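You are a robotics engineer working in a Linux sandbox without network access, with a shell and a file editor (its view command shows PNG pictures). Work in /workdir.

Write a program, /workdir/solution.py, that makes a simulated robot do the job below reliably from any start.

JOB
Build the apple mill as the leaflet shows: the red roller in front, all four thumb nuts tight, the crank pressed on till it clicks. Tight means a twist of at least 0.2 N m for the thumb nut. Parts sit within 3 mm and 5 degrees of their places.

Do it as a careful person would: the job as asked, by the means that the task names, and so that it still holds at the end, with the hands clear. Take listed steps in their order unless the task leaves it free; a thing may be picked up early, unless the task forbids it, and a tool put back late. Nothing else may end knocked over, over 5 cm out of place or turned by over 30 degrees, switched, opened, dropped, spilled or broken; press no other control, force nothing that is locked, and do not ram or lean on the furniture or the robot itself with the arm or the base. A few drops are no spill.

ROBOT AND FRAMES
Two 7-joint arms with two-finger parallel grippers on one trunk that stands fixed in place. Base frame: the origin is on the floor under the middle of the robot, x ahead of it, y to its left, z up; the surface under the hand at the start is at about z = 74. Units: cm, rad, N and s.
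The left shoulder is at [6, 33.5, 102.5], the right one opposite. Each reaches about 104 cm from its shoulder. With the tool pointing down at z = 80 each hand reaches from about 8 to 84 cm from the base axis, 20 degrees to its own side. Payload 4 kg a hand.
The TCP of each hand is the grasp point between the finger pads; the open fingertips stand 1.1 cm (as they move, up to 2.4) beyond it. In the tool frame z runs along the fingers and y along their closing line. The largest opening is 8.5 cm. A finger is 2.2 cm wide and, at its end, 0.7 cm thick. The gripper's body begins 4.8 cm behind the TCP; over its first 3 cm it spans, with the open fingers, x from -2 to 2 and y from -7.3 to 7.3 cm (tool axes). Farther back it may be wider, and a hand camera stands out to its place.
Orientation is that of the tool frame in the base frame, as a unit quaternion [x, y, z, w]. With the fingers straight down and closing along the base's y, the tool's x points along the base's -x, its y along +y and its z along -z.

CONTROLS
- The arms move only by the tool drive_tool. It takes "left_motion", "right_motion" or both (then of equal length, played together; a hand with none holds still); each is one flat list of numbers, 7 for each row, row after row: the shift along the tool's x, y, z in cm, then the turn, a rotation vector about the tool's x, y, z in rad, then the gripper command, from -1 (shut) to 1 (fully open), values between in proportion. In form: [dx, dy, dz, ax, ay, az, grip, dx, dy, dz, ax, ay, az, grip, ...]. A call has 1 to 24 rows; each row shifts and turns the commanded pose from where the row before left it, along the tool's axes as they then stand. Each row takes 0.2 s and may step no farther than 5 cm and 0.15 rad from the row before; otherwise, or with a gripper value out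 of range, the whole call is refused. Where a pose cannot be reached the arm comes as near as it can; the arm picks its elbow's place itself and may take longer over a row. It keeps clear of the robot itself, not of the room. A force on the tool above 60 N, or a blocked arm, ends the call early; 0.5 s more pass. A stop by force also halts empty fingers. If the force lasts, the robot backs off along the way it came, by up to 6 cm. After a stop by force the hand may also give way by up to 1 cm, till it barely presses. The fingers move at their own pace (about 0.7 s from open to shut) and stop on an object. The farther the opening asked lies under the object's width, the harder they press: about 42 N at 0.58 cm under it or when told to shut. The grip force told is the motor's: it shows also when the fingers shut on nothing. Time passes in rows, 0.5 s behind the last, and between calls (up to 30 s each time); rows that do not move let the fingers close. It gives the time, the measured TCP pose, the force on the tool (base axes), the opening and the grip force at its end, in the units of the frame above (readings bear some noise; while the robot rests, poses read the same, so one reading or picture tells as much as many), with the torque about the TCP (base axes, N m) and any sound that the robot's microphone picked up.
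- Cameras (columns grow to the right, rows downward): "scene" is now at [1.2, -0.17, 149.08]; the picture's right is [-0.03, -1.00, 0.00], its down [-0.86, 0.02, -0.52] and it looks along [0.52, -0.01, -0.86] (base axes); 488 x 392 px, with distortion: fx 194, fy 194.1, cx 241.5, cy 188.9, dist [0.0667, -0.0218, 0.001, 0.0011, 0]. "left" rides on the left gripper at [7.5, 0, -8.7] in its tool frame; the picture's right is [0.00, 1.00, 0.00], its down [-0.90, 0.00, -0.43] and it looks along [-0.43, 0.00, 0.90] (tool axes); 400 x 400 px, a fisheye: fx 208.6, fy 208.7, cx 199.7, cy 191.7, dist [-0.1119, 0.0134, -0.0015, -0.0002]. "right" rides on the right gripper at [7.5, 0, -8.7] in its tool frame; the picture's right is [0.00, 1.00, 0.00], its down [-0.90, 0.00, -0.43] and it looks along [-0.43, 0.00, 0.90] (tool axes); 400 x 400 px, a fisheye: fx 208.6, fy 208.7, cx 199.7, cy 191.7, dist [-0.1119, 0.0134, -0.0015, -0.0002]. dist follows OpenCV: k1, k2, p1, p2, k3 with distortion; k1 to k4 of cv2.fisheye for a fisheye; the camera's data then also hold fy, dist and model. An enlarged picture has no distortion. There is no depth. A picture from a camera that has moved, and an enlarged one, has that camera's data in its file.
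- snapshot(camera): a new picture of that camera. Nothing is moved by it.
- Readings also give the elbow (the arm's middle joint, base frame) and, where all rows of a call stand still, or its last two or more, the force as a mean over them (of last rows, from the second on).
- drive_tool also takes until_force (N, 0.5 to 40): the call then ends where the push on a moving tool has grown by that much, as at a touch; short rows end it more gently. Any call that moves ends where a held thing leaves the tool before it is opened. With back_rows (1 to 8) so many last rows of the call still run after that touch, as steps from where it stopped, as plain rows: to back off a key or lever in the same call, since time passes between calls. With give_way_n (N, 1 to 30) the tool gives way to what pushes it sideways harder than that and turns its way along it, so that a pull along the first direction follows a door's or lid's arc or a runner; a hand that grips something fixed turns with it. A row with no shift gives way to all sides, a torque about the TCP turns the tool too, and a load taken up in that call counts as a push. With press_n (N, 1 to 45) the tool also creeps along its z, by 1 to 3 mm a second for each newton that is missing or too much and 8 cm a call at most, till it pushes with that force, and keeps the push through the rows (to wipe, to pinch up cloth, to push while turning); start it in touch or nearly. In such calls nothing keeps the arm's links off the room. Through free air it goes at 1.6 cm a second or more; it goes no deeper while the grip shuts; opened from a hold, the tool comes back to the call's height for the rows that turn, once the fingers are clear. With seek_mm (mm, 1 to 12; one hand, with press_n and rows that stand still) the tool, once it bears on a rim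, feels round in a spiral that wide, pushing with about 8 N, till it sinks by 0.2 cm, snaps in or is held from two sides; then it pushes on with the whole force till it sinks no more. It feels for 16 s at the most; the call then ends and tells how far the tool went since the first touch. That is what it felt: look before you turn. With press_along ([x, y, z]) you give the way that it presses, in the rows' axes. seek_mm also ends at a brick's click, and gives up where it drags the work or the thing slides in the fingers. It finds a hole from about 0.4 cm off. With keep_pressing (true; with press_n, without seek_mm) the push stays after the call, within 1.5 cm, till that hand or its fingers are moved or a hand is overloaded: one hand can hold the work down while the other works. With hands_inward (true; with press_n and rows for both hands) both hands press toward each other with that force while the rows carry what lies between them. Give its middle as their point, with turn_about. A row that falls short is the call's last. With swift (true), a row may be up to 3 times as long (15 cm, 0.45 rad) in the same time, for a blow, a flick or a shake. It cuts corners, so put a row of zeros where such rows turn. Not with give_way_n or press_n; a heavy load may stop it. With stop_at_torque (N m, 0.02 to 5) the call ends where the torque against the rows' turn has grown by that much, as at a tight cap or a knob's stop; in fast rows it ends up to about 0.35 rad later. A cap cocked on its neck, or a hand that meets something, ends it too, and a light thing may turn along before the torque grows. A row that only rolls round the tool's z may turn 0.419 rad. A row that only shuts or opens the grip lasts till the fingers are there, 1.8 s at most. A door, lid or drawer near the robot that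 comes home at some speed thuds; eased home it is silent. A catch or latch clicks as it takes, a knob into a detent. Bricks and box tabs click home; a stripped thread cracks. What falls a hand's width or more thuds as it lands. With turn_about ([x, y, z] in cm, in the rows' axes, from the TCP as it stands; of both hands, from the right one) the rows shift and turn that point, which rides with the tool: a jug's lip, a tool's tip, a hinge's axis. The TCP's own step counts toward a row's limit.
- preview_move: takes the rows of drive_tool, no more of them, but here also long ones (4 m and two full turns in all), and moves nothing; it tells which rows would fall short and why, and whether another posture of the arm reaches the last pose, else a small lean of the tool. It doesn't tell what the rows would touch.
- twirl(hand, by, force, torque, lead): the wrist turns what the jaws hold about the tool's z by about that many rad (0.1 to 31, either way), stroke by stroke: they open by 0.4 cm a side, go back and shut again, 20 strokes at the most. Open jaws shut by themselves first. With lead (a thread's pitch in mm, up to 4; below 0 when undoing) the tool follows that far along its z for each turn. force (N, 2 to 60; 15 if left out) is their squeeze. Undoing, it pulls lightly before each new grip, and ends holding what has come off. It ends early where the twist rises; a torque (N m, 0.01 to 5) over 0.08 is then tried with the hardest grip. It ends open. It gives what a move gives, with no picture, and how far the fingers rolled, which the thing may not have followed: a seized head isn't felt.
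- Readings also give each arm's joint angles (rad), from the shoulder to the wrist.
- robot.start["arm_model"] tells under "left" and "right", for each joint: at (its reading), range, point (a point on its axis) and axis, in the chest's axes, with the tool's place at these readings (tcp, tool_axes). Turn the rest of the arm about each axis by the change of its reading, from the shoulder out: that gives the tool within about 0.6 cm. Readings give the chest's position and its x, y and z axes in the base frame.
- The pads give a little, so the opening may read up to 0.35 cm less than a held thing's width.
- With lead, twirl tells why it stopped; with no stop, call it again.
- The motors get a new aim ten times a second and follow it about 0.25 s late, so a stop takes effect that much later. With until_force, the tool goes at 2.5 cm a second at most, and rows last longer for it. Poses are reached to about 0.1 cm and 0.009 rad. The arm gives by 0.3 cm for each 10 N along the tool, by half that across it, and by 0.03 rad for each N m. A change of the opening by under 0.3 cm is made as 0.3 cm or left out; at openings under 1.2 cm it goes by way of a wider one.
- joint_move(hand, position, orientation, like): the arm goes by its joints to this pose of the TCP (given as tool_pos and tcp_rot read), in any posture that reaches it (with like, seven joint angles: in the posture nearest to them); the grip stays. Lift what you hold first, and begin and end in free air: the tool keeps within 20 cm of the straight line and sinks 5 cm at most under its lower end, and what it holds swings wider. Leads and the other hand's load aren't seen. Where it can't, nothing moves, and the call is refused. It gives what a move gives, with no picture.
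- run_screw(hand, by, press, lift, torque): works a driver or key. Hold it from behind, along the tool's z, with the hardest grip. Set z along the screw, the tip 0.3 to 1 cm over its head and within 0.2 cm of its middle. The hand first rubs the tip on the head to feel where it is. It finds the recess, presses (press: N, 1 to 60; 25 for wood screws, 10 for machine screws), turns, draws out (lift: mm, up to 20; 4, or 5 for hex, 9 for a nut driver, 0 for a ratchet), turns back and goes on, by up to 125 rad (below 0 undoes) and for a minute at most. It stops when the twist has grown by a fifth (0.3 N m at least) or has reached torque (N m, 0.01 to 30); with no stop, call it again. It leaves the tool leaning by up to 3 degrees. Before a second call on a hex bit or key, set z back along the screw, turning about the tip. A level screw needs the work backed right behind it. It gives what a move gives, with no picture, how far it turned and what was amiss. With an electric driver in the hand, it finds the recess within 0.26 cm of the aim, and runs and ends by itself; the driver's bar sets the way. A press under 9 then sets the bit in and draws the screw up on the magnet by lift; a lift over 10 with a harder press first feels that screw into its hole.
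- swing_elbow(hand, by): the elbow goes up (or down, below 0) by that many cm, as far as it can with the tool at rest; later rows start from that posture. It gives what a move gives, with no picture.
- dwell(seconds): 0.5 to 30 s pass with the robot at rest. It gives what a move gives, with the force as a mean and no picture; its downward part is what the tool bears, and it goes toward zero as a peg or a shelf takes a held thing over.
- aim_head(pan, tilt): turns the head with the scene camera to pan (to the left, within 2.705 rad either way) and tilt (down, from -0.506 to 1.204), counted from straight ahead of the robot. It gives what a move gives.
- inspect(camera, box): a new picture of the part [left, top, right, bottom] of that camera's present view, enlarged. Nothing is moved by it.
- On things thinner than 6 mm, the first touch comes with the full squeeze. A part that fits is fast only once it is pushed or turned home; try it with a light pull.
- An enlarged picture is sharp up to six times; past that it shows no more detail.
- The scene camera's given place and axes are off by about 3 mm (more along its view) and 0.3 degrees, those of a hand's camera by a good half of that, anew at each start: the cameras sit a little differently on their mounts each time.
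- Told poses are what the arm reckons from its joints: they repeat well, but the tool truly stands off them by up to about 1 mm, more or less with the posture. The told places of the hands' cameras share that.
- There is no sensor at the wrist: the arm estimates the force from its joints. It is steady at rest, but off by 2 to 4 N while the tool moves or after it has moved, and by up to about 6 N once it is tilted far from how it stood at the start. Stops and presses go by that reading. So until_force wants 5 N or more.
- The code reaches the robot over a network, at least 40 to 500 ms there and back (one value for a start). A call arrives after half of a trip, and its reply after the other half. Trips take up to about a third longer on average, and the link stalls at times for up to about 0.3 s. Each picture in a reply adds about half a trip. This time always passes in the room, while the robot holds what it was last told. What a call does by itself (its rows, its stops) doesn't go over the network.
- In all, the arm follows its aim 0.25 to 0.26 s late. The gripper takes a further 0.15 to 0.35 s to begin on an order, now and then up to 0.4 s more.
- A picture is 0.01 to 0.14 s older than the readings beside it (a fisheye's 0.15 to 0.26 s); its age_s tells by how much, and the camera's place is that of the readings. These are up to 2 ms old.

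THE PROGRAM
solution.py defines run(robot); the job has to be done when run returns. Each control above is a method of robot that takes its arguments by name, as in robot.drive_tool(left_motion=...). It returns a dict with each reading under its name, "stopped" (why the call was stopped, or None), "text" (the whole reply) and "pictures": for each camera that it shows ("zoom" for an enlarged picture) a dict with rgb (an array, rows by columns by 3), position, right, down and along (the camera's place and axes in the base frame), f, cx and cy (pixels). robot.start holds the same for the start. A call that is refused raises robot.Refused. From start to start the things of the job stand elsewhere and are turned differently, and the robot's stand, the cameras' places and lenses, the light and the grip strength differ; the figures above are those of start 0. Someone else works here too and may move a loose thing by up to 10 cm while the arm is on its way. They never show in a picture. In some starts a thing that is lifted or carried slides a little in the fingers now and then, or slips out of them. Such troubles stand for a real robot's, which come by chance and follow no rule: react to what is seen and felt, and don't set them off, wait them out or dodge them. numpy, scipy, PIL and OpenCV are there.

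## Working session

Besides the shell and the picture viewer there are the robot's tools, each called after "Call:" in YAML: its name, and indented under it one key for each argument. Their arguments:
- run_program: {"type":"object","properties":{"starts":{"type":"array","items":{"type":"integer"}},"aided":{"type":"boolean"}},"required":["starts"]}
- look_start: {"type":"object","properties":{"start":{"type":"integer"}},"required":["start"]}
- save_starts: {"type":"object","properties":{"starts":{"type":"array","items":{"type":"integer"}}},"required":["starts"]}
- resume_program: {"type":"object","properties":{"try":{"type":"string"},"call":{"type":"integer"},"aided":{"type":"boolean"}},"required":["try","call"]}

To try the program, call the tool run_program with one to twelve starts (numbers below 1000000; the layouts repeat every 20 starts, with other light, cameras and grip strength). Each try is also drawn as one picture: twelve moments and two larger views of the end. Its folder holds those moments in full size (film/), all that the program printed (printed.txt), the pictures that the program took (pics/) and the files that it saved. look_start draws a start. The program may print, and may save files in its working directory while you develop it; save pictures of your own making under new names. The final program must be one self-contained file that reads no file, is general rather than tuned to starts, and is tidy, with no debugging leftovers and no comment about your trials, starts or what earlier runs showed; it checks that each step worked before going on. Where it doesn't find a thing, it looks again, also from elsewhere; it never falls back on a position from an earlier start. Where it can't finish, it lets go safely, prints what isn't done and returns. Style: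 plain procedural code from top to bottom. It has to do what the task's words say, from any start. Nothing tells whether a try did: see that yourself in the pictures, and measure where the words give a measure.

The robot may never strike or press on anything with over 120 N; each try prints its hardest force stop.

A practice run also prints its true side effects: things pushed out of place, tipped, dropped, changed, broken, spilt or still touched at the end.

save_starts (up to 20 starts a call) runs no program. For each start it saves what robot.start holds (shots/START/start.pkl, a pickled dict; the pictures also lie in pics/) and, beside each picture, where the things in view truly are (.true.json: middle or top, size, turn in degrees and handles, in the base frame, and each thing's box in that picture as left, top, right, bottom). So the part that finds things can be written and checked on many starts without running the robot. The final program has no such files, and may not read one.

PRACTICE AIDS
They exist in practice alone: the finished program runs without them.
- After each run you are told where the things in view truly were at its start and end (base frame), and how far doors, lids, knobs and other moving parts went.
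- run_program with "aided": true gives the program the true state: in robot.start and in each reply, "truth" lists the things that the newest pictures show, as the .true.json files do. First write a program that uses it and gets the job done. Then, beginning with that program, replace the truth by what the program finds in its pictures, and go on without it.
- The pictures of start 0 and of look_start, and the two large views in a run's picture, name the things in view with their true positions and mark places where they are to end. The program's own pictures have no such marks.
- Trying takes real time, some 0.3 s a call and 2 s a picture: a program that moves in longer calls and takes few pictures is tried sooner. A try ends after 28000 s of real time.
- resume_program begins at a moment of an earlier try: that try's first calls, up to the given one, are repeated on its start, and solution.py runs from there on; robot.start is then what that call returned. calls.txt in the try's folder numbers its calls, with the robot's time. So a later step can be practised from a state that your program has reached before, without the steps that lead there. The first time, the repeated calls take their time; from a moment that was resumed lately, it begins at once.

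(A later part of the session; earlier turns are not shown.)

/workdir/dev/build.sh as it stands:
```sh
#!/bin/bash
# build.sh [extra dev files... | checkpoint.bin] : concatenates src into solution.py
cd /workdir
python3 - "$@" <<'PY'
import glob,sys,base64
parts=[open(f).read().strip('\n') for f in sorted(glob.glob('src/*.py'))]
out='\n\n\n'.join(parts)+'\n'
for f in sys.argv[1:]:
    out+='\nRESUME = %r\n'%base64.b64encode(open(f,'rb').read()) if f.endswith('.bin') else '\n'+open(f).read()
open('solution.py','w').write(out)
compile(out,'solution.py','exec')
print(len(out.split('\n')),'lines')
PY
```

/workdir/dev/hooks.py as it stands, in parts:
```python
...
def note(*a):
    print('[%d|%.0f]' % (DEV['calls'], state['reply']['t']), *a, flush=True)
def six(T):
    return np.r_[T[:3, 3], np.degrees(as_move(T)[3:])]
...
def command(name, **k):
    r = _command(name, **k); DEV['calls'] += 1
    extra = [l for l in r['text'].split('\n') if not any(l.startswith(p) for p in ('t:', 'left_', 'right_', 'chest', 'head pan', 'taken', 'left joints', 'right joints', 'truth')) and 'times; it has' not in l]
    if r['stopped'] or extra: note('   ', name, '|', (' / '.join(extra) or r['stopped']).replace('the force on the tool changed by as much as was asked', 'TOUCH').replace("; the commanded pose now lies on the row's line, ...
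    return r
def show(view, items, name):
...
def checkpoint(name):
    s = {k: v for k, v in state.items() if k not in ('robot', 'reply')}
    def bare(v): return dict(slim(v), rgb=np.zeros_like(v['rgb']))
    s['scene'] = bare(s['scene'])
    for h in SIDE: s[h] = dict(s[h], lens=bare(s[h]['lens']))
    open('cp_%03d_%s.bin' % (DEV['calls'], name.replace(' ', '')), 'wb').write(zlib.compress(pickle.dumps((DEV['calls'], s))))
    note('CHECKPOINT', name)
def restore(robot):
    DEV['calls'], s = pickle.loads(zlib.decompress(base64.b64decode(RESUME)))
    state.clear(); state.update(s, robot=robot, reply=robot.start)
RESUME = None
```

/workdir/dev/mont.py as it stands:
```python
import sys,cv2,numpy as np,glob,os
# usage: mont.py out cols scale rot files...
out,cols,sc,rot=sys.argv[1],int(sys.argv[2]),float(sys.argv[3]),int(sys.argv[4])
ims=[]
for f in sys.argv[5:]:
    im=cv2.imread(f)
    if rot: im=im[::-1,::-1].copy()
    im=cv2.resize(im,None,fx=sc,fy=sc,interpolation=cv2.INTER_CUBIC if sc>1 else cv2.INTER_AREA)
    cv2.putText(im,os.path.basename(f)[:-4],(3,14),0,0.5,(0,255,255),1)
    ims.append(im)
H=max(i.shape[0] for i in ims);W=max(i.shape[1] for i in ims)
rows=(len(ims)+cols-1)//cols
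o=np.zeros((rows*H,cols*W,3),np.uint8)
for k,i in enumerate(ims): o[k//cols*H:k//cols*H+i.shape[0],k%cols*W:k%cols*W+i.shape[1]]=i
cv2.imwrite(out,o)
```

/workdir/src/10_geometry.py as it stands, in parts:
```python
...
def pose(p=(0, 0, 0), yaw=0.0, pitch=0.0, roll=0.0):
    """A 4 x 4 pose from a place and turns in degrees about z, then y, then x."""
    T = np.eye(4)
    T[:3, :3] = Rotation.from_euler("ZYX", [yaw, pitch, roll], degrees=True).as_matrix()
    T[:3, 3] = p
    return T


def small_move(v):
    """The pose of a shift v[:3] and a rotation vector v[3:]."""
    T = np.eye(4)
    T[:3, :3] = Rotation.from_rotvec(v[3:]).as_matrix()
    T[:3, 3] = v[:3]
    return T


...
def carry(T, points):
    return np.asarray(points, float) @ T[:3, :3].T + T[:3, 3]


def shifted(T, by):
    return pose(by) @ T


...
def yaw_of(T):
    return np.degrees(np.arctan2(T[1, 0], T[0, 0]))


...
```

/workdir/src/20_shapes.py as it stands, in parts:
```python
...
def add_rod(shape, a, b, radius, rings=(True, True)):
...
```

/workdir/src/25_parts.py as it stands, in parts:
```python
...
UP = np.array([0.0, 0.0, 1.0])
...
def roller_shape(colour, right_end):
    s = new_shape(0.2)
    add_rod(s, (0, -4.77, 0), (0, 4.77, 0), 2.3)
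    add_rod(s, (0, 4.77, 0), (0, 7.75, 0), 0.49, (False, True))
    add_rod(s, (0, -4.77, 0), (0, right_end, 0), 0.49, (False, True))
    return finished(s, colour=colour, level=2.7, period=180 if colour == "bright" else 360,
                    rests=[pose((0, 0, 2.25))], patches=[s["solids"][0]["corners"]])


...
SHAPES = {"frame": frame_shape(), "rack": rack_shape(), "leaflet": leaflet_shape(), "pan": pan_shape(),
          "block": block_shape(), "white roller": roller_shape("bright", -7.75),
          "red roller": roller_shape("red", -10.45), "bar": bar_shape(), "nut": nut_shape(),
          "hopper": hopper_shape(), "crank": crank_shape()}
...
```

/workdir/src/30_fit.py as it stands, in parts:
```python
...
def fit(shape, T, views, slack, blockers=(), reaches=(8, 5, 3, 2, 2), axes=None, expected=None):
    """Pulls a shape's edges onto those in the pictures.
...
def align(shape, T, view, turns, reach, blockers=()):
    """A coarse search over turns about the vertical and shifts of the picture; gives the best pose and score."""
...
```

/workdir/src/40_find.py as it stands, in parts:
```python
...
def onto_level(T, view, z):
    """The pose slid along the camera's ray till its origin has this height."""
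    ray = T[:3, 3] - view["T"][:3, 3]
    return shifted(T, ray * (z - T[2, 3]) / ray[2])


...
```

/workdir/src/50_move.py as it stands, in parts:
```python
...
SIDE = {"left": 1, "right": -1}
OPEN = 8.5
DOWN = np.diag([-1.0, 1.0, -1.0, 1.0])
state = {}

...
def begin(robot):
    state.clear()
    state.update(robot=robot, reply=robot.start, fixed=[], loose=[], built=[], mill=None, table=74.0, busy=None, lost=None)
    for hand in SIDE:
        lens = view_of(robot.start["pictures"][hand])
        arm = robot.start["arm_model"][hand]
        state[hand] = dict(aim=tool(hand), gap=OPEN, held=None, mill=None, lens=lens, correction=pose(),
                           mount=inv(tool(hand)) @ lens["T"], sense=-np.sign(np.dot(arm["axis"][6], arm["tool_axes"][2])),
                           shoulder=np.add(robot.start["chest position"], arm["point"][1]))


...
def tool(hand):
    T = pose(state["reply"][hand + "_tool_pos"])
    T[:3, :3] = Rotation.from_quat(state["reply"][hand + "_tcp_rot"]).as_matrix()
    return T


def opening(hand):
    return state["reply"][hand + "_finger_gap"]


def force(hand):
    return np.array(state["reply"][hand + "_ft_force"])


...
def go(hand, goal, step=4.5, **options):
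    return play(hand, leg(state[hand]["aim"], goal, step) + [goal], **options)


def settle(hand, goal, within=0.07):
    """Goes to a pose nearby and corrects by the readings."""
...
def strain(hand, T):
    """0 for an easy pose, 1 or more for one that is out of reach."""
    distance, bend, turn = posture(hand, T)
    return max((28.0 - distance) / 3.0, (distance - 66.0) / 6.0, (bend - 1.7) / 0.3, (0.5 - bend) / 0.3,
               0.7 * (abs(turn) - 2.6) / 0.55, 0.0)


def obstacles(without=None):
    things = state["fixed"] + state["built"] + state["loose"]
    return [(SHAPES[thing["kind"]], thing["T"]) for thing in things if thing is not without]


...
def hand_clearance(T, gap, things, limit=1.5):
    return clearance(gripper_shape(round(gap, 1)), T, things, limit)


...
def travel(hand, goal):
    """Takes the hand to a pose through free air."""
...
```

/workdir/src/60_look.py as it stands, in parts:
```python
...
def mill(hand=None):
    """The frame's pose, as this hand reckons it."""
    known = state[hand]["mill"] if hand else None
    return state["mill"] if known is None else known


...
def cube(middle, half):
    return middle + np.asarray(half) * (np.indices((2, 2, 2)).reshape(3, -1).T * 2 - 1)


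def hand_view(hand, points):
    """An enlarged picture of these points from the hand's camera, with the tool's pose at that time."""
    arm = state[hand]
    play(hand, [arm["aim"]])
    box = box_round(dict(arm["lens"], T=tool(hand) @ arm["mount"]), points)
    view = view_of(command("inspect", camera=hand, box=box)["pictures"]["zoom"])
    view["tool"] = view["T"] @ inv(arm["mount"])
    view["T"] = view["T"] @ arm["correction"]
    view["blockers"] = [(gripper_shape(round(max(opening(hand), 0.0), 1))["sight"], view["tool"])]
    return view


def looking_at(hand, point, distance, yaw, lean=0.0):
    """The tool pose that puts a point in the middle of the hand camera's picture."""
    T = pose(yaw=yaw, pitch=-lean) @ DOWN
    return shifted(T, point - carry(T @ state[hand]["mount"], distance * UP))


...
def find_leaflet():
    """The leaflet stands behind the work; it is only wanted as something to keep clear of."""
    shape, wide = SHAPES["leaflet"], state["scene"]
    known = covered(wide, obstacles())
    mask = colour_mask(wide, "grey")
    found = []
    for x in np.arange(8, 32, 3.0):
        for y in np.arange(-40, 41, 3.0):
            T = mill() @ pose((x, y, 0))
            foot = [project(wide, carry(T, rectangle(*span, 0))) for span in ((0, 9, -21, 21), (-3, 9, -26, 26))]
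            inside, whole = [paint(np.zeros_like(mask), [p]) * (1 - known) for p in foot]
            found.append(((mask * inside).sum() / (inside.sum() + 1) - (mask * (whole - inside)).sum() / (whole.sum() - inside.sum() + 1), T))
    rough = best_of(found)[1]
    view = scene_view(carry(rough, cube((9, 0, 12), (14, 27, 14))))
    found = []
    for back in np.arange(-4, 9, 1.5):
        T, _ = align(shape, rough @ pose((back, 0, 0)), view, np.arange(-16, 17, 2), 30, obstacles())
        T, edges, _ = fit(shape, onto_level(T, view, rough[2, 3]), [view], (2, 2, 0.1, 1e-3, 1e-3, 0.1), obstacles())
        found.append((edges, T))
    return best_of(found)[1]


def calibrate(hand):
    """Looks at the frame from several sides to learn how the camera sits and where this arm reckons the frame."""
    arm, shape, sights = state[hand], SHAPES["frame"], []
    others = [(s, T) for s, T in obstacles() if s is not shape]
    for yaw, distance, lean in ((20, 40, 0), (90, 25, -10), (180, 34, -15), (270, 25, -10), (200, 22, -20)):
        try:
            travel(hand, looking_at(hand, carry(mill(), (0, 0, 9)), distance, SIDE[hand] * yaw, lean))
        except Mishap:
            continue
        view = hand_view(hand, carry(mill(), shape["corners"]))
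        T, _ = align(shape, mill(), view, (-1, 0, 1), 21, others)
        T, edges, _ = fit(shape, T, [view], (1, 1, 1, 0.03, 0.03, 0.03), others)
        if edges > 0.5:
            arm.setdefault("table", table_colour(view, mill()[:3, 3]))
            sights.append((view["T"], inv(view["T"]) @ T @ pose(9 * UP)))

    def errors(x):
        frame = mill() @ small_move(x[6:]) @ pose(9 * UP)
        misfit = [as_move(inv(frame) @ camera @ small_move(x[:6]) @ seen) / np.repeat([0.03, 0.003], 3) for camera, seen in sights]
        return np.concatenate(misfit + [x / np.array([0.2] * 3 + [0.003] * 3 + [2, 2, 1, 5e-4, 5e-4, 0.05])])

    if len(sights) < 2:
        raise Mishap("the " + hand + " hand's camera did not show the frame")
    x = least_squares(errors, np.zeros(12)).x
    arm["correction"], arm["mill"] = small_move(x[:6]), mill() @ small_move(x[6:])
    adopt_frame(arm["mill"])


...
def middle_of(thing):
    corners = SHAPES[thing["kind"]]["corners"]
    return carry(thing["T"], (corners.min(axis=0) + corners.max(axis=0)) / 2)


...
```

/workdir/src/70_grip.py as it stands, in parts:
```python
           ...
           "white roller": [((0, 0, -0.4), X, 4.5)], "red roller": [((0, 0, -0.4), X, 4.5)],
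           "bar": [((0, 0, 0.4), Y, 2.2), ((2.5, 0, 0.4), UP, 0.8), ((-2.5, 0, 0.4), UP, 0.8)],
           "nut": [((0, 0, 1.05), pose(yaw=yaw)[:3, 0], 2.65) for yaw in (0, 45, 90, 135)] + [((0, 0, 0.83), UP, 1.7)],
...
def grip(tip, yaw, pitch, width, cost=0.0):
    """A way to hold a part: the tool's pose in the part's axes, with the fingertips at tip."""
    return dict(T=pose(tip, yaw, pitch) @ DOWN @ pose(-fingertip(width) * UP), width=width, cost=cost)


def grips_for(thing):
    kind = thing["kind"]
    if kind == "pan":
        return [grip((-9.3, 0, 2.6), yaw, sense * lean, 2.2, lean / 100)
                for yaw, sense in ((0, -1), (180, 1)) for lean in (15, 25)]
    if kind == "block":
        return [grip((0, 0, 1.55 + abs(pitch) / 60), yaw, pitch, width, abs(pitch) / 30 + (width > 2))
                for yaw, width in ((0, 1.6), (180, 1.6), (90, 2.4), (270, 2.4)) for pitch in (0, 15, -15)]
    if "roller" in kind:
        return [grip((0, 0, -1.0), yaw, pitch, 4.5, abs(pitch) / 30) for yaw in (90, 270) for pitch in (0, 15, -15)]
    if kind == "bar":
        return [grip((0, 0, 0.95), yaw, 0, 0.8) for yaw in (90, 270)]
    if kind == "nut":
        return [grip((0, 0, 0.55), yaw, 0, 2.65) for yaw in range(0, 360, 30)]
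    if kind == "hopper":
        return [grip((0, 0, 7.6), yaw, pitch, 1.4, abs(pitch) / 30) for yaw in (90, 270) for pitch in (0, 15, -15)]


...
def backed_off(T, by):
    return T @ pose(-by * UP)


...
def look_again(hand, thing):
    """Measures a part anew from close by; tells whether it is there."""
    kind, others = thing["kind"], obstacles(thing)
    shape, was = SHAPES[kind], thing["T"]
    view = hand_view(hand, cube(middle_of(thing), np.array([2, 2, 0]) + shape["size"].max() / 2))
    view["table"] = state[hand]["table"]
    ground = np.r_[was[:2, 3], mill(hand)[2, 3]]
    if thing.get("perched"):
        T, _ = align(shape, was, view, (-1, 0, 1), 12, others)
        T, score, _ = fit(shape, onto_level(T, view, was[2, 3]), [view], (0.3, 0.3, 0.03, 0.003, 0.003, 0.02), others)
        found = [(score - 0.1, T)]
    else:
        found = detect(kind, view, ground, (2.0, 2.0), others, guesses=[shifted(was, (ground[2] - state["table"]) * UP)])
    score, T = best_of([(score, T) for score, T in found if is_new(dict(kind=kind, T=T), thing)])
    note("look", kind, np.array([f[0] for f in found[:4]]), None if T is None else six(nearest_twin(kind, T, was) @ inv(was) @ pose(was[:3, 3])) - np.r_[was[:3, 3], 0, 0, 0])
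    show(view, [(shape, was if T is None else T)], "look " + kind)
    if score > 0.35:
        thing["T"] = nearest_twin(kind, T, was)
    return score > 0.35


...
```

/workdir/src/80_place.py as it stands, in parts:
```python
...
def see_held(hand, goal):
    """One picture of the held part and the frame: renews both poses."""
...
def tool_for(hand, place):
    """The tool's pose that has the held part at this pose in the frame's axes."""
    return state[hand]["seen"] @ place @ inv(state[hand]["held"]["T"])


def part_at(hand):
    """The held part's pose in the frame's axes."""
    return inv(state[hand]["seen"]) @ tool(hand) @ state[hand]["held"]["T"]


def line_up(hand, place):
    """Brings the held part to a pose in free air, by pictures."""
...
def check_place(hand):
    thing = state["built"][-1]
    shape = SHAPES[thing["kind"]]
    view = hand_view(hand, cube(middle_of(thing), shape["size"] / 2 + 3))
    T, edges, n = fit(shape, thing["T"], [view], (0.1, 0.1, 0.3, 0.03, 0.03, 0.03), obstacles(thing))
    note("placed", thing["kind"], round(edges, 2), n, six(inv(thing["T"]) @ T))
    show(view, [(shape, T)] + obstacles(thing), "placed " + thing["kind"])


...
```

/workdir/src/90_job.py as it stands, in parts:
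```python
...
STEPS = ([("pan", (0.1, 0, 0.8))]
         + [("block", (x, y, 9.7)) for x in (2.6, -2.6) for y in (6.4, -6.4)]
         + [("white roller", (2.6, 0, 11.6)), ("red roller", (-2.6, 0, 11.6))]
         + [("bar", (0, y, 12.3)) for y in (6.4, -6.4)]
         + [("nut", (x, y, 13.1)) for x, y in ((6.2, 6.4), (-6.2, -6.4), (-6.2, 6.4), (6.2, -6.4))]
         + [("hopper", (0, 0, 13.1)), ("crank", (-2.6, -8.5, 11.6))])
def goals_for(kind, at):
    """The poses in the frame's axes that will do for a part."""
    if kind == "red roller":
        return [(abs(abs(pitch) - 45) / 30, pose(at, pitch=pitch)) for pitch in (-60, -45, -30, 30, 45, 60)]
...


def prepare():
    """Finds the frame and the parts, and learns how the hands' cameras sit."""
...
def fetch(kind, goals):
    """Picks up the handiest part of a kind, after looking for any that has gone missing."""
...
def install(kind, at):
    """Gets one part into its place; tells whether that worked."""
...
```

View /tmp/a.jpg

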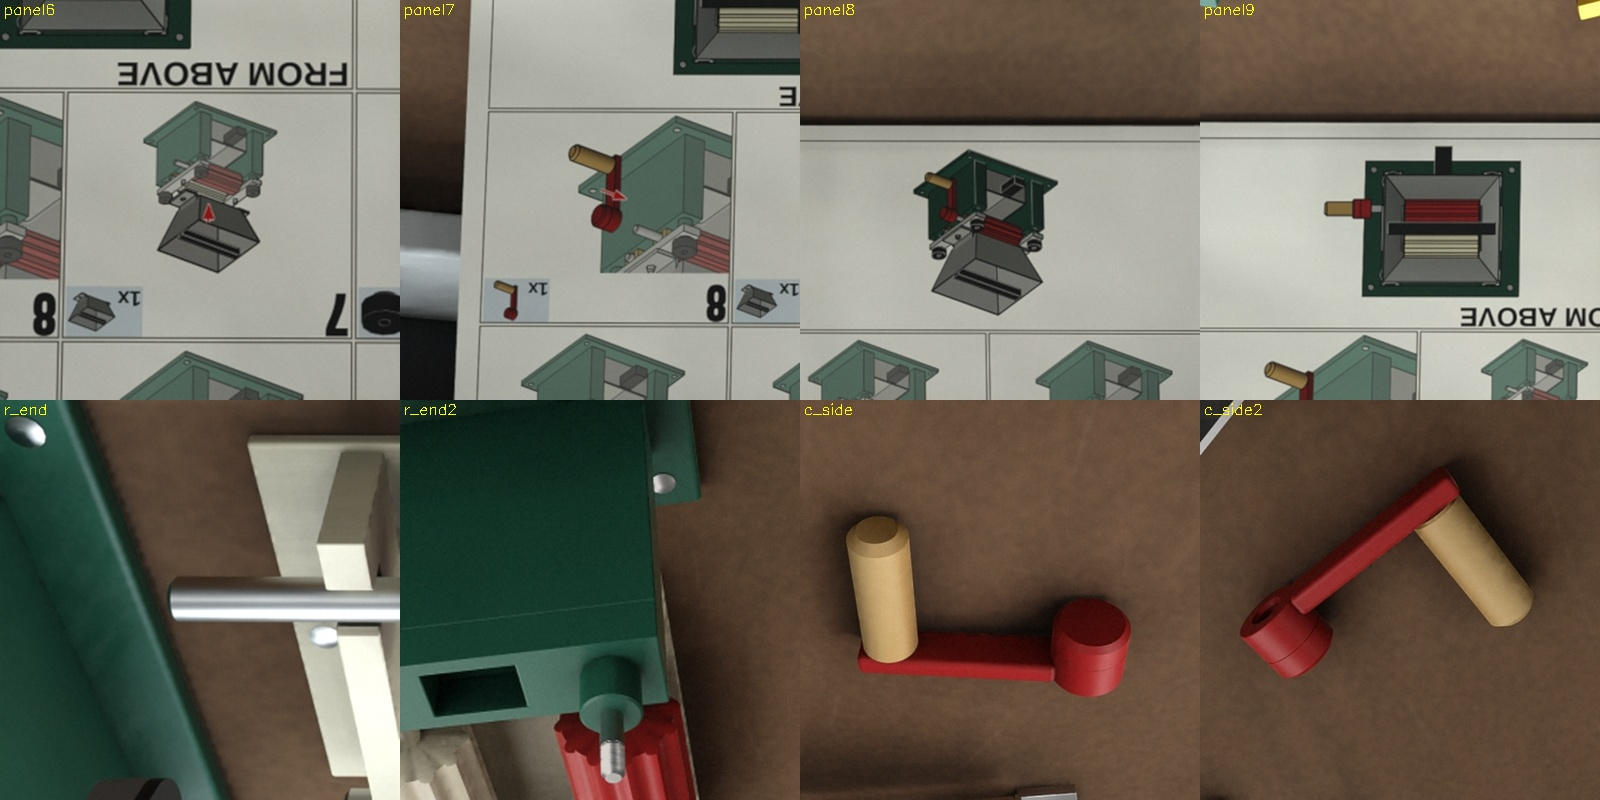

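```bash
cd /workdir && python3 - <<'E'
def sub(p, a, b):
    s=open(p).read(); assert s.count(a)==1, (p, a, s.count(a)); open(p,'w').write(s.replace(a,b))
sub('src/25_parts.py', """    add_rod(s, (0, 4.77, 0), (0, 7.75, 0), 0.49, (False, True))
""", """    s["spacing"] = 0.1
    add_rod(s, (0, 4.77, 0), (0, 7.75, 0), 0.49, (False, True))
""")
sub('src/40_find.py', """    if kind == "pan":
""", """    if kind in ("pan", "red roller"):
""")
sub('src/60_look.py', """def hand_view(hand, points):""", """def round_about(kind, T, margin):
    \"\"\"Points that enclose a part with a margin to its sides.\"\"\"
    return (carry(T, SHAPES[kind]["corners"])[:, None] + cube(0, (margin, margin, 0))).reshape(-1, 3)


def hand_view(hand, points):""")
sub('src/60_look.py', """        view = hand_view(hand, carry(mill(), shape["corners"]))
        T, _ = align(shape, mill(), view, (-1, 0, 1), 21, others)
        T, edges, _ = fit(shape, T, [view], (1, 1, 1, 0.03, 0.03, 0.03), others)
        if edges > 0.5:
""", """        view = hand_view(hand, round_about("frame", mill(), 1.0))
        rough = [align(shape, shifted(mill(), rise * UP), view, (-1, 0, 1), 21, others) for rise in np.arange(-1.5, 1.6, 0.5)]
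        T, edges, _ = fit(shape, max(rough, key=lambda found: found[1])[0], [view], (1, 1, 1, 0.03, 0.03, 0.03), others)
        note("cal", hand, round(edges, 2), six(T))
        if edges > 0.5:
""")
sub('src/60_look.py', """        frame = mill() @ small_move(x[6:]) @ pose(9 * UP)
""", """        frame = level @ small_move(x[6:]) @ pose(9 * UP)
""")
sub('src/60_look.py', """[2, 2, 1, 5e-4, 5e-4, 0.05])])""", """[2, 2, 0.12, 5e-4, 5e-4, 0.05])])""")
sub('src/60_look.py', """    x = least_squares(errors, np.zeros(12)).x
    arm["correction"], arm["mill"] = small_move(x[:6]), mill() @ small_move(x[6:])
""", """    level = pose(np.r_[mill()[:2, 3], TABLE], yaw_of(mill()))
    x = least_squares(errors, np.zeros(12)).x
    arm["correction"], arm["mill"] = small_move(x[:6]), level @ small_move(x[6:])
    note("correction", hand, six(arm["correction"]), six(arm["mill"]))
""")
sub('src/50_move.py', """OPEN = 8.5
""", """OPEN = 8.5
TABLE = 74.0
""")
sub('src/50_move.py', "table=74.0", "table=TABLE")
sub('src/70_grip.py', """cube(middle_of(thing), np.array([2, 2, 0]) + shape["size"].max() / 2))""", """round_about(kind, was, 2.2))""")
sub('src/70_grip.py', """        T, _ = align(shape, was, view, (-1, 0, 1), 12, others)
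        T, score, _ = fit(shape, onto_level(T, view, was[2, 3]), [view], (0.3, 0.3, 0.03, 0.003, 0.003, 0.02), others)
        found = [(score - 0.1, T)]
""", """        found = []
        for turn in (0, 180) if kind == "red roller" else (0,):
            T, _ = align(shape, was @ pose(yaw=turn), view, (-1, 0, 1), 12, others)
            T, score, _ = fit(shape, onto_level(T, view, was[2, 3]), [view], (0.3, 0.3, 0.03, 0.003, 0.003, 0.02), others)
            found.append((score - 0.1, T))
""")
sub('src/70_grip.py', """        return [grip((0, 0, 0.95), yaw, 0, 0.8) for yaw in (90, 270)]
""", """        return [grip((0, 0, 0.95 + abs(pitch) / 60), yaw, pitch, 0.8, abs(pitch) / 15) for yaw in (90, 270) for pitch in (0, 15, -15)]
""")
sub('src/70_grip.py', """"bar": [((0, 0, 0.4), Y, 2.2), ((2.5, 0, 0.4), UP, 0.8), ((-2.5, 0, 0.4), UP, 0.8)],""",
""""bar": [((x, 0, 0.4), way, width) for x in (0, 2.5, -2.5, 5.5, -5.5) for way, width in ((Y, 2.2), (UP, 0.8))],""")
sub('src/80_place.py', """cube(middle_of(thing), shape["size"] / 2 + 3))""", """round_about(thing["kind"], thing["T"], 2.5))""")
E
cat > dev/r2.py <<'E'
def run(robot):
    if RESUME: restore(robot)
    else: begin(robot); prepare(); checkpoint('ready')
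    for kind, at in STEPS[len(state['built']):9]:
        if not install(kind, at): note('GAVE UP', kind); return
        checkpoint(kind)
E
dev/build.sh dev/hooks.py dev/r2.py
```

```text
1494 lines
```

Call:
run_program:
  starts: [1,7]

```text
start 1: the program ran to its end; ended at 384 s after 202 calls; force stops 0; side effects: none; picture: runs/016_start1/film.png
truly, at the start (base frame, cm): pulp pan middle [41.1, 37.7, 76.5], turned -156.0 degrees; bearing block middle [47.2, 4.4, 75.3], turned 123.0 degrees; bearing block middle [26.1, -4.1, 75.3], turned -102.0 degrees; bearing block middle [32.6, -15.7, 75.3], turned 112.0 degrees; bearing block middle [27.6, 17.9, 75.3], turned 65.0 degrees; drive roller middle [39.1, 14.2, 77.1], turned -180.0 degrees; idle roller middle [46.9, 15.5, 77.1], turned 0.0 degrees; clamp bar middle [60.7, -13.5, 75.0], turned -158.0 degrees; clamp bar middle [45.6, -24.7, 75.0], turned -87.0 degrees; apple hopper middle [56.4, -41.2, 78.8], turned -2.0 degrees; thumb nut middle [40.7, -30.4, 74.8], turned -79.0 degrees; thumb nut middle [26.4, -27.3, 74.8], turned -60.0 degrees; thumb nut middle [31.1, -20.8, 74.8], turned -56.0 degrees; thumb nut middle [33.2, -30.8, 74.8], turned 119.0 degrees; mill crank middle [40.0, -43.8, 75.1], turned -53.0 degrees; mill leaflet middle [65.3, 17.9, 87.3], turned -91.0 degrees
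truly, at the end (base frame, cm): pulp pan middle [41.7, -7.0, 77.3], turned -92.0 degrees; bearing block middle [47.2, 4.4, 75.3], turned 123.0 degrees; bearing block middle [46.6, -0.6, 85.0], turned -90.0 degrees; bearing block middle [41.4, -0.6, 85.0], turned 90.0 degrees; bearing block middle [46.6, -13.4, 85.0], turned 91.0 degrees; drive roller middle [39.1, 14.2, 77.1], turned -180.0 degrees; idle roller middle [46.9, 15.5, 77.1], turned 0.0 degrees; clamp bar middle [60.7, -13.5, 75.0], turned -158.0 degrees; clamp bar middle [45.6, -24.7, 75.0], turned -87.0 degrees; apple hopper middle [56.4, -41.2, 78.8], turned -2.0 degrees; thumb nut middle [40.7, -30.4, 74.8], turned -79.0 degrees; thumb nut middle [26.4, -27.3, 74.8], turned -60.0 degrees; thumb nut middle [31.1, -20.8, 74.8], turned -56.0 degrees; thumb nut middle [33.2, -30.8, 74.8], turned 119.0 degrees; mill crank middle [40.0, -43.8, 75.1], turned -53.0 degrees; mill leaflet middle [65.3, 17.9, 87.3], turned -91.0 degrees
 -0.   150.    -0.  ] 4.0 -2.2
[144|267] look block [0.69 0.69 0.62 0.57] [ 0.    0.14  0.   -0.01 -0.   -5.38]
[147|274] gripped 1.61 1.6 [-0.03  0.06  0.11  0.   -0.07  0.23]
[150|281]     drive_tool | stopped in row 11 (left hand): TOUCH
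[152|284] plan block right  [  0.     0.     3.95 180.    -0.     0.  ] 4.0 -2.0
[154|292]     swing_elbow | left hand out of reach, approached as far as the arm can: row 1
[158|300] look block [0.7  0.69 0.67 0.5 ] [-0.09 -0.14  0.1   0.01 -0.01 -0.13]
[161|308] gripped 1.61 1.6 [ 0.01  0.   -0.01 -0.    0.16 -0.3 ]
[165|314] held 0.8 246 [ 0.06  0.   -0.   -0.03 -1.3   0.14] frame 0.71 157 [0.03 0.02 0.  ] 0.03
[165|314] off [-0.09 -0.   -0.04  0.08  1.34 -0.17]
[168|316] held 0.78 246 [ 0.06  0.   -0.    0.07 -1.23  0.2 ] frame 0.73 157 [0.02 0.05 0.  ] 0.03
[168|316] off [-0.   -0.01  0.02  0.18  0.23 -0.22]
[170|319]     drive_tool | stopped in row 6 (right hand): TOUCH
[170|319] down [ 0.03  0.02  1.25  0.06  0.23 -0.22] [ 0.7 -1.7 -0.6]
[171|326]     drive_tool | the right tool went since the first touch: [-0.14, -0.13, 0.03] / stopped in row 2 (right hand): it sank and bears again, or is held from two sides; the commanded pose is now the measured one
[171|326] seek [-0.05 -0.04  0.06  0.99 -1.14 -0.78] [ 0.9 -1.1 -0.3]
[175|330] placed block 0.84 217 [ 0.   -0.03  0.01 -0.    0.13 -0.54]
[175|330] CHECKPOINT block
[175|330] MISHAP there is no way to grip the block
[178|337] found block 0.75 [47.07  4.31 73.96 -0.    0.   30.22]
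[178|337] MISHAP there is no way to grip the block
[181|342] found block 0.76 [47.07  4.32 73.96 -0.    0.   30.26]
[181|342] MISHAP there is no way to grip the block
[184|348] found block 0.76 [47.06  4.31 73.96 -0.    0.   29.83]
[184|348] MISHAP there is no way to grip the block
[187|354] found block 0.75 [47.06  4.32 73.96 -0.    0.   30.03]
[187|354] MISHAP there is no way to grip the block
[190|360] found block 0.76 [47.06  4.31 73.96 -0.    0.   30.15]
[190|360] MISHAP there is no way to grip the block
[193|366] found block 0.76 [47.06  4.32 73.96 -0.    0.   30.46]
[193|366] MISHAP there is no way to grip the block
[196|372] found block 0.76 [47.06  4.32 73.96 -0.    0.   30.12]
[196|372] MISHAP there is no way to grip the block
[199|378] found block 0.76 [47.06  4.31 73.96 -0.    0.   30.21]
[199|378] MISHAP there is no way to grip the block
[202|384] found block 0.76 [47.06  4.31 73.96 -0.    0.   30.3 ]
[202|384] MISHAP there is no way to grip the block
[202|384] GAVE UP block

start 7: the program ran to its end; ended at 431 s after 246 calls; force stops 0; side effects: none; picture: runs/016_start7/film.png
truly, at the start (base frame, cm): pulp pan middle [53.6, 37.0, 76.5], turned 146.0 degrees; bearing block middle [58.9, 14.1, 75.3], turned -162.0 degrees; bearing block middle [28.6, 7.8, 75.3], turned 127.0 degrees; bearing block middle [35.9, -1.4, 75.3], turned -107.0 degrees; bearing block middle [36.4, -11.8, 75.3], turned -155.0 degrees; drive roller middle [44.1, 14.2, 77.1], turned -180.0 degrees; idle roller middle [51.9, 15.5, 77.1], turned 0.0 degrees; clamp bar middle [59.8, -15.3, 75.0], turned -15.0 degrees; clamp bar middle [62.0, -28.0, 75.0], turned -104.0 degrees; apple hopper middle [56.2, -45.4, 78.8], turned -115.0 degrees; thumb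 nut middle [28.7, -20.9, 74.8], turned -106.0 degrees; thumb nut middle [39.7, -35.3, 74.8], turned -60.0 degrees; thumb nut middle [44.1, -22.5, 74.8], turned 34.0 degrees; thumb nut middle [33.1, -29.8, 74.8], turned -75.0 degrees; mill crank middle [27.7, -34.6, 77.0], turned -92.0 degrees; mill leaflet middle [75.1, 17.8, 87.3], turned -94.0 degrees
truly, at the end (base frame, cm): pulp pan middle [46.8, -7.0, 77.3], turned -90.0 degrees; bearing block middle [51.6, -0.6, 85.0], turned -90.0 degrees; bearing block middle [51.6, -13.4, 85.0], turned 90.0 degrees; bearing block middle [46.4, -0.6, 85.0], turned -90.0 degrees; bearing block middle [46.4, -13.4, 85.0], turned -90.0 degrees; drive roller middle [46.4, -8.4, 85.6], turned 0.0 degrees; idle roller middle [51.5, -7.0, 85.6], turned 0.0 degrees; clamp bar middle [49.0, -13.5, 87.4], turned -90.0 degrees; clamp bar middle [49.1, -0.5, 87.4], turned -90.0 degrees; apple hopper middle [56.2, -45.4, 78.8], turned -115.0 degrees; thumb nut middle [28.7, -20.9, 74.8], turned -106.0 degrees; thumb nut middle [39.7, -35.3, 74.8], turned -60.0 degrees; thumb nut middle [44.1, -22.5, 74.8], turned 34.0 degrees; thumb nut middle [33.1, -29.8, 74.8], turned -75.0 degrees; mill crank middle [27.7, -34.6, 77.0], turned -92.0 degrees; mill leaflet middle [75.1, 17.8, 87.3], turned -94.0 degrees
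ed roller [0.63 0.43] [ 0.03  0.05 -0.   -0.01  0.   -0.72]
[192|342] gripped 4.58 4.5 [-0.01  0.05  0.    0.16  0.15 -0.22]
[196|348] held 0.74 301 [-0.06 -0.    0.    0.01  0.21 -0.75] frame 0.77 501 [-0.03  0.02  0.01] -0.03
[196|348] off [-0.03  0.08 -0.02 -0.48 -0.1   0.74]
[199|350] held 0.75 301 [-0.06 -0.    0.    0.01  0.24 -0.76] frame 0.78 508 [-0.04  0.01  0.01] -0.03
[199|350] off [ 0.01  0.02  0.03 -0.15 -0.14  0.34]
[201|354]     drive_tool | stopped in row 12 (left hand): TOUCH
[201|354] down [ 0.    0.02 -0.02 -0.15 -0.14  0.34] [-2.  -0.5 -0.8]
[205|358] placed red roller 0.72 324 [ 0.03 -0.05  0.04 -0.54 -0.   -0.  ]
[205|358] CHECKPOINT red roller
[205|358] plan bar right  [   0.      0.      3.35  127.28 -127.28   -0.  ] 3.2 -3.3
[207|366]     swing_elbow | left hand out of reach, approached as far as the arm can: row 1
[212|374] look bar [0.74 0.73] [-0.15 -0.02  0.07 -0.    0.   -0.03]
[215|381] gripped 0.8 0.8 [-0.02 -0.06 -0.04 -0.32  0.04  0.19]
[219|386] held 0.7 356 [ 0.01 -0.02 -0.02 -0.07 -0.2  -0.02] frame 0.73 443 [-0.02 -0.02 -0.01] -0.02
[219|386] off [ 0.   -0.02  0.02  0.14  0.18 -0.15]
[221|391]     drive_tool | stopped in row 16 (right hand): TOUCH
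[221|391] down [-0.06 -0.05  0.07  0.06  0.09 -0.15] [-0.6  1.4  1.4]
[225|395] placed bar 0.95 374 [-0.08 -0.06  0.12 -0.27 -0.12  0.02]
[225|395] CHECKPOINT bar
[225|395] plan bar right  [  -0.     -0.62    3.51 -119.27  119.27   15.7 ] 3.2 -1.7
[228|402] look bar [0.73 0.73] [-0.17 -0.05  0.07  0.    0.   -0.29]
[231|409] gripped 0.8 0.8 [ 0.03 -0.04 -0.03  0.12  0.16  0.21]
[234|417]     swing_elbow | right hand out of reach, approached as far as the arm can: row 1
[236|418] held 0.6 354 [ 0.04 -0.02 -0.01  0.12 -1.31 -0.08] frame 0.7 508 [-0.07 -0.03 -0.02] 0.0
[236|418] off [ 0.08  0.11 -0.05  1.42 -0.07  0.06]
[239|420] held 0.61 354 [ 0.03 -0.01 -0.01  0.08 -1.15 -0.11] frame 0.66 503 [-0.07 -0.03 -0.02] 0.03
[239|420] off [-0.04 -0.05  0.   -0.36 -0.03  0.08]
[241|424]     drive_tool | stopped in row 10 (right hand): TOUCH
[241|424] down [-0.02 -0.01  1.03 -0.28 -0.11  0.07] [-1.4 -0.2  1.9]
[242|427]     drive_tool | the right tool went since the first touch: [0.04, 0.03, -1.04] / stopped in row 2 (right hand): it sank and bears again, or is held from two sides; the commanded pose is now the measured one
[242|427] seek [ 0.02  0.01 -0.01 -0.36 -0.19  0.06] [-1.1 -0.7  0.4]
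[246|431] placed bar 0.92 370 [-0.06 -0.07  0.08  0.17  0.5   0.14]
[246|431] CHECKPOINT bar
```

```bash
cd /workdir && cat > dev/r3.py <<'E'
def run(robot):
    restore(robot)
    kind, at = STEPS[9]
    fetch(kind, goals_for(kind, at))
    hand = state['busy']; place = state[hand]['held']['goal']
    line_up(hand, shifted(place, 1.8 * UP))
    go(hand, tool_for(hand, shifted(place, 0.0 * UP)), 0.15, until_force=6.0)
    note('down', six(inv(place) @ part_at(hand)), force(hand))
    checkpoint('onstud')
    see_held(hand, mill(hand) @ place)
    for k in range(5):
        r = command('twirl', hand=hand, by=15.0, force=20.0, torque=0.35, lead=1.0)
        state[hand]['aim'] = tool(hand); state[hand]['gap'] = opening(hand)
        note('twirled', six(inv(place) @ part_at(hand)), force(hand), opening(hand), r[hand + '_ft_torque'], r[hand + '_joint angles'])
        view = hand_view(hand, cube(carry(mill(hand), at), (3, 3, 2)))
        T, e, n = fit(SHAPES['nut'], tool(hand) @ state[hand]['held']['T'], [view], (.1, .1, .5, .02, .02, .001), obstacles())
        note('nut', e, six(inv(mill(hand) @ place) @ T)); show(view, [(SHAPES['nut'], T)], 'twirled')
        if r['stopped']: break
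E
ls runs/016_start7/cp_*; dev/build.sh dev/hooks.py dev/r3.py runs/016_start7/cp_246_bar.bin
```

```text
runs/016_start7/cp_047_ready.bin
runs/016_start7/cp_070_pan.bin
runs/016_start7/cp_092_block.bin
runs/016_start7/cp_118_block.bin
runs/016_start7/cp_135_block.bin
runs/016_start7/cp_160_block.bin
runs/016_start7/cp_185_whiteroller.bin
runs/016_start7/cp_205_redroller.bin
runs/016_start7/cp_225_bar.bin
runs/016_start7/cp_246_bar.bin
1508 lines
```

Call:
resume_program:
  try: "016_start7"
  call: 246

```text
start 7: the program ran to its end; ended at 643 s after 24 calls; force stops 0; side effects: none; picture: runs/017_start7/film.png
truly, at the start (base frame, cm): pulp pan middle [53.6, 37.0, 76.5], turned 146.0 degrees; bearing block middle [58.9, 14.1, 75.3], turned -162.0 degrees; bearing block middle [28.6, 7.8, 75.3], turned 127.0 degrees; bearing block middle [35.9, -1.4, 75.3], turned -107.0 degrees; bearing block middle [36.4, -11.8, 75.3], turned -155.0 degrees; drive roller middle [44.1, 14.2, 77.1], turned -180.0 degrees; idle roller middle [51.9, 15.5, 77.1], turned 0.0 degrees; clamp bar middle [59.8, -15.3, 75.0], turned -15.0 degrees; clamp bar middle [62.0, -28.0, 75.0], turned -104.0 degrees; apple hopper middle [56.2, -45.4, 78.8], turned -115.0 degrees; thumb nut middle [28.7, -20.9, 74.8], turned -106.0 degrees; thumb nut middle [39.7, -35.3, 74.8], turned -60.0 degrees; thumb nut middle [44.1, -22.5, 74.8], turned 34.0 degrees; thumb nut middle [33.1, -29.8, 74.8], turned -75.0 degrees; mill crank middle [27.7, -34.6, 77.0], turned -92.0 degrees; mill leaflet middle [75.1, 17.8, 87.3], turned -94.0 degrees
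truly, at the end (base frame, cm): pulp pan middle [46.8, -7.0, 77.3], turned -90.0 degrees; bearing block middle [51.6, -0.6, 85.0], turned -90.0 degrees; bearing block middle [51.6, -13.4, 85.0], turned 90.0 degrees; bearing block middle [46.4, -0.6, 85.0], turned -90.0 degrees; bearing block middle [46.4, -13.4, 85.0], turned -90.0 degrees; drive roller middle [46.4, -8.4, 85.6], turned 0.0 degrees; idle roller middle [51.5, -7.0, 85.6], turned 0.0 degrees; clamp bar middle [49.0, -13.5, 87.4], turned -90.0 degrees; clamp bar middle [49.1, -0.5, 87.4], turned -90.0 degrees; apple hopper middle [56.2, -45.4, 78.8], turned -115.0 degrees; thumb nut middle [28.7, -20.9, 74.8], turned -106.0 degrees; thumb nut middle [55.2, -0.6, 88.2], turned -58.0 degrees; thumb nut middle [44.1, -22.5, 74.8], turned 34.0 degrees; thumb nut middle [33.1, -29.8, 74.8], turned -75.0 degrees; mill crank middle [27.7, -34.6, 77.0], turned -92.0 degrees; mill leaflet middle [75.1, 17.8, 87.3], turned -94.0 degrees
[246|431] plan nut right  [  0.     0.     2.9  155.88  90.     0.  ] 5.05 -3.3
[249|442] look nut [0.65 0.65 0.34 0.18] [-0.09  0.02  0.06  0.    0.   -0.  ]
[252|450] gripped 2.59 2.65 [ 0.02  0.02  0.05 -0.1  -0.06 -0.09]
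[256|456] held 0.72 144 [ 0.02  0.03  0.01 -0.17  0.44 -0.  ] frame 0.66 561 [ 0.01  0.03 -0.01] -0.01
[256|456] off [ 0.06 -0.02 -0.05  0.15 -0.35  0.12]
[259|461]     drive_tool | stopped in row 11 (right hand): TOUCH
[259|461] down [ 0.02  0.02  0.78 -0.39  0.13  0.12] [0.  1.9 0.9]
[259|461] CHECKPOINT onstud
[261|461] held 0.75 119 [-0.02  0.02  0.01 -0.08  0.6  -0.  ] frame 0.55 532 [ 0.    0.01 -0.01] -0.03
[262|524]     twirl | fingers rolled: 14.992 / strokes: 6
[262|524] twirled [  -0.09   -0.      0.48   -2.42   -0.99 -140.11] [0.4 1.  1.1] 3.81 [-0.13, 0.09, 0.11] [0.74, 0.81, 0.347, 1.121, -0.264, 1.283, -1.81]
[264|525] nut 0.7283042073249817 [  -0.1     0.02    0.47   -1.54   -0.87 -140.16]
[265|586]     twirl | fingers rolled: 13.788 / strokes: 5
[265|586] twirled [  0.     0.08   0.3    2.18   1.9  149.46] [-1.3  0.   0.3] 3.81 [-0.07, -0.35, -0.03] [0.857, 0.846, 0.607, 1.131, -0.459, 1.319, -2.918]
[267|587] nut 0.7410135865211487 [ -0.02   0.08   0.21   1.45   0.85 149.44]
[268|642]     twirl | fingers rolled: 8.779 / strokes: 5 / stopped: the twist at the wrist rose to the torque asked for
[268|642] twirled [  -0.05   -0.05    0.14   -1.33   -0.19 -140.13] [0.5 1.6 0.2] 3.81 [-0.01, 0.09, -0.02] [0.726, 0.798, 0.318, 1.152, -0.25, 1.243, -1.813]
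[270|643] nut 0.731083869934082 [  -0.05   -0.01    0.16   -0.98   -0.91 -140.17]
```

```bash
cd /workdir/runs/017_start7 && python3 ../../dev/mont.py /tmp/a.jpg 3 0.8 0 *.jpg; cat calls.txt | tail -25; cat printed.txt | tail -5
```

```text
246 430.9 s inspect
247 441.2 s drive_tool
248 442.0 s drive_tool
249 442.1 s inspect
250 443.8 s drive_tool
251 447.6 s drive_tool
252 449.5 s drive_tool
253 451.3 s drive_tool
254 454.8 s drive_tool
255 455.6 s drive_tool
256 455.7 s inspect
257 456.8 s drive_tool
258 457.8 s drive_tool
259 460.6 s drive_tool
260 461.3 s drive_tool
261 461.4 s inspect
262 523.8 s twirl
263 524.6 s drive_tool
264 524.7 s inspect
265 586.3 s twirl
266 587.0 s drive_tool
267 587.1 s inspect
268 642.1 s twirl
269 642.9 s drive_tool
270 643.0 s inspect
[265|586] twirled [  0.     0.08   0.3    2.18   1.9  149.46] [-1.3  0.   0.3] 3.81 [-0.07, -0.35, -0.03] [0.857, 0.846, 0.607, 1.131, -0.459, 1.319, -2.918]
[267|587] nut 0.7410135865211487 [ -0.02   0.08   0.21   1.45   0.85 149.44]
[268|642]     twirl | fingers rolled: 8.779 / strokes: 5 / stopped: the twist at the wrist rose to the torque asked for
[268|642] twirled [  -0.05   -0.05    0.14   -1.33   -0.19 -140.13] [0.5 1.6 0.2] 3.81 [-0.01, 0.09, -0.02] [0.726, 0.798, 0.318, 1.152, -0.25, 1.243, -1.813]
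[270|643] nut 0.731083869934082 [  -0.05   -0.01    0.16   -0.98   -0.91 -140.17]
```

View /tmp/a.jpg

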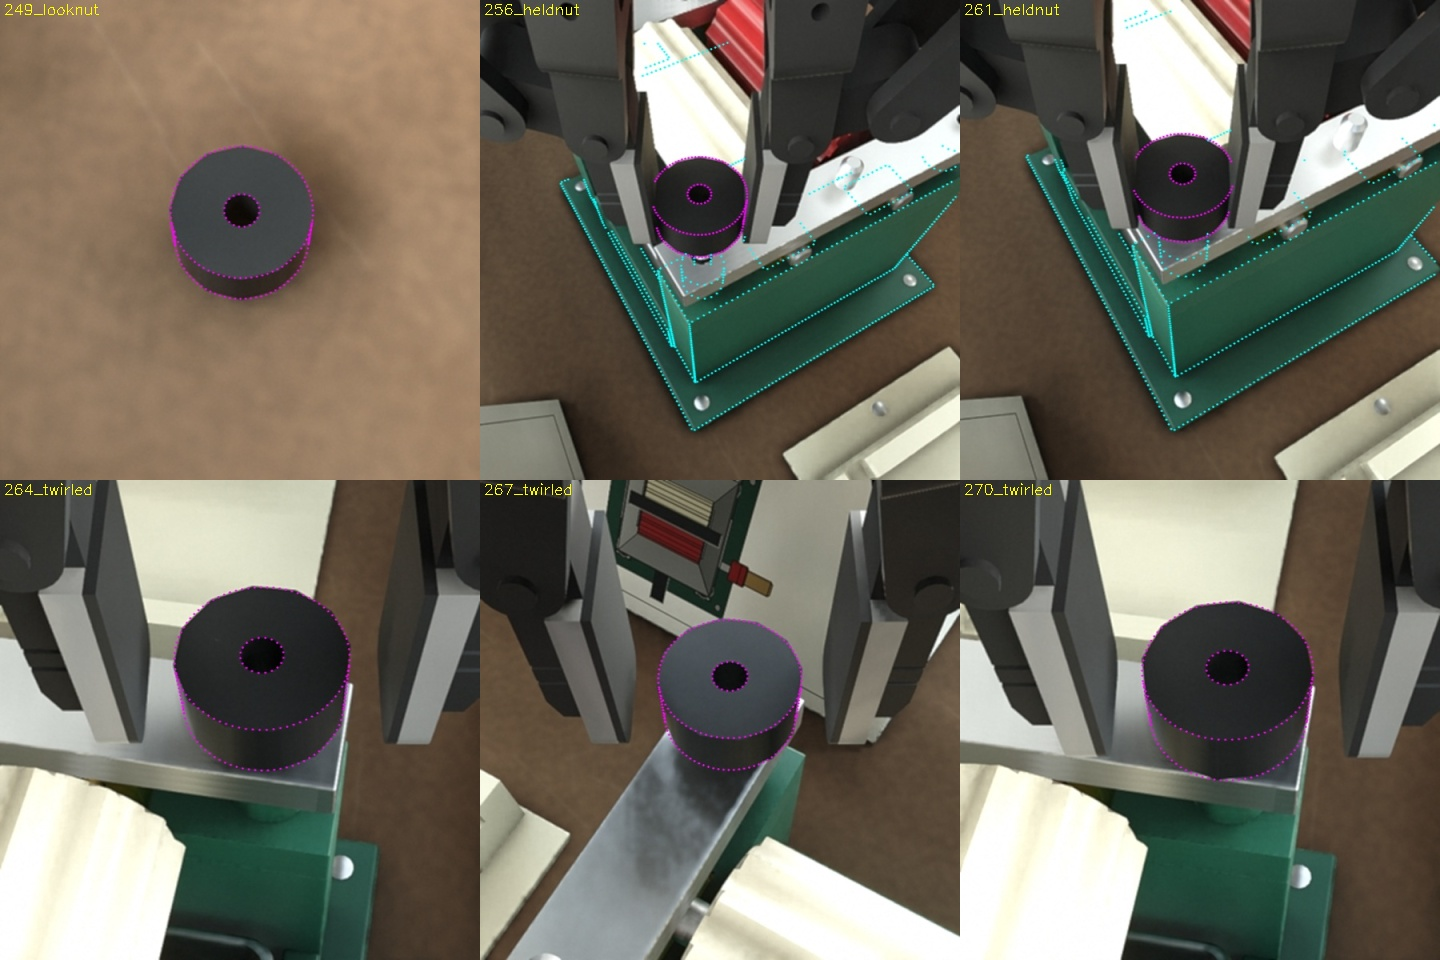

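```bash
cd /workdir && cat > dev/r3.py <<'E'
def side(hand, at, name):
    back = state[hand]['aim']
    go(hand, backed_off(back, 6), 1.5)
    p = carry(mill(hand), at)
    for yaw, lean in ((90, 58), (60, 50), (120, 50), (90, 45)):
        T = looking_at(hand, p, 20, yaw, lean)
        note('side', yaw, lean, strain(hand, T), hand_clearance(T, 3.8, obstacles()))
        if strain(hand, T) < 1 and hand_clearance(T, 3.8, obstacles()) > 1:
            travel(hand, T)
            view = hand_view(hand, cube(p, (2, 2, 2)))
            show(view, [(SHAPES['nut'], mill(hand) @ pose(at))] + obstacles(), name)
            cv2.imwrite(name + '_raw.png', cv2.resize(view['rgb'][::-1, ::-1, ::-1], None, fx=1.5, fy=1.5))
            break
    travel(hand, backed_off(back, 6)); settle(hand, back)
def run(robot):
    restore(robot)
    kind, at = STEPS[10]
    fetch(kind, goals_for(kind, at))
    hand = state['busy']; place = state[hand]['held']['goal']
    line_up(hand, shifted(place, 1.8 * UP))
    go(hand, tool_for(hand, shifted(place, 0.0 * UP)), 0.15, until_force=6.0)
    note('down', six(inv(place) @ part_at(hand)), force(hand))
    held = state[hand]['held']
    def tw(by, torque):
        r = command('twirl', hand=hand, by=by, force=20.0, torque=torque, lead=1.0)
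        state[hand]['aim'] = tool(hand); state[hand]['gap'] = opening(hand)
        note('twirled', six(inv(place) @ part_at(hand)), force(hand), opening(hand), r[hand + '_ft_torque'])
        view = hand_view(hand, cube(carry(mill(hand), at), (3, 3, 2)))
        T, e, n = fit(SHAPES['nut'], tool(hand) @ state[hand]['held']['T'], [view], (.1, .1, .5, .02, .02, .001), obstacles())
        note('nut', e, six(inv(mill(hand) @ place) @ T)); show(view, [(SHAPES['nut'], T)], 'twirled')
        return r
    for k in range(5):
        if 'rose' in tw(31.0, 0.35)['text']: break
    state[hand]['held'] = None; side(hand, at, 'side1'); state[hand]['held'] = held
    tw(6.0, 0.35); tw(6.0, 0.6); tw(6.0, 1.0)
    state[hand]['held'] = None; side(hand, at, 'side2')
E
dev/build.sh dev/hooks.py dev/r3.py runs/016_start7/cp_246_bar.bin
```

```text
1526 lines
```

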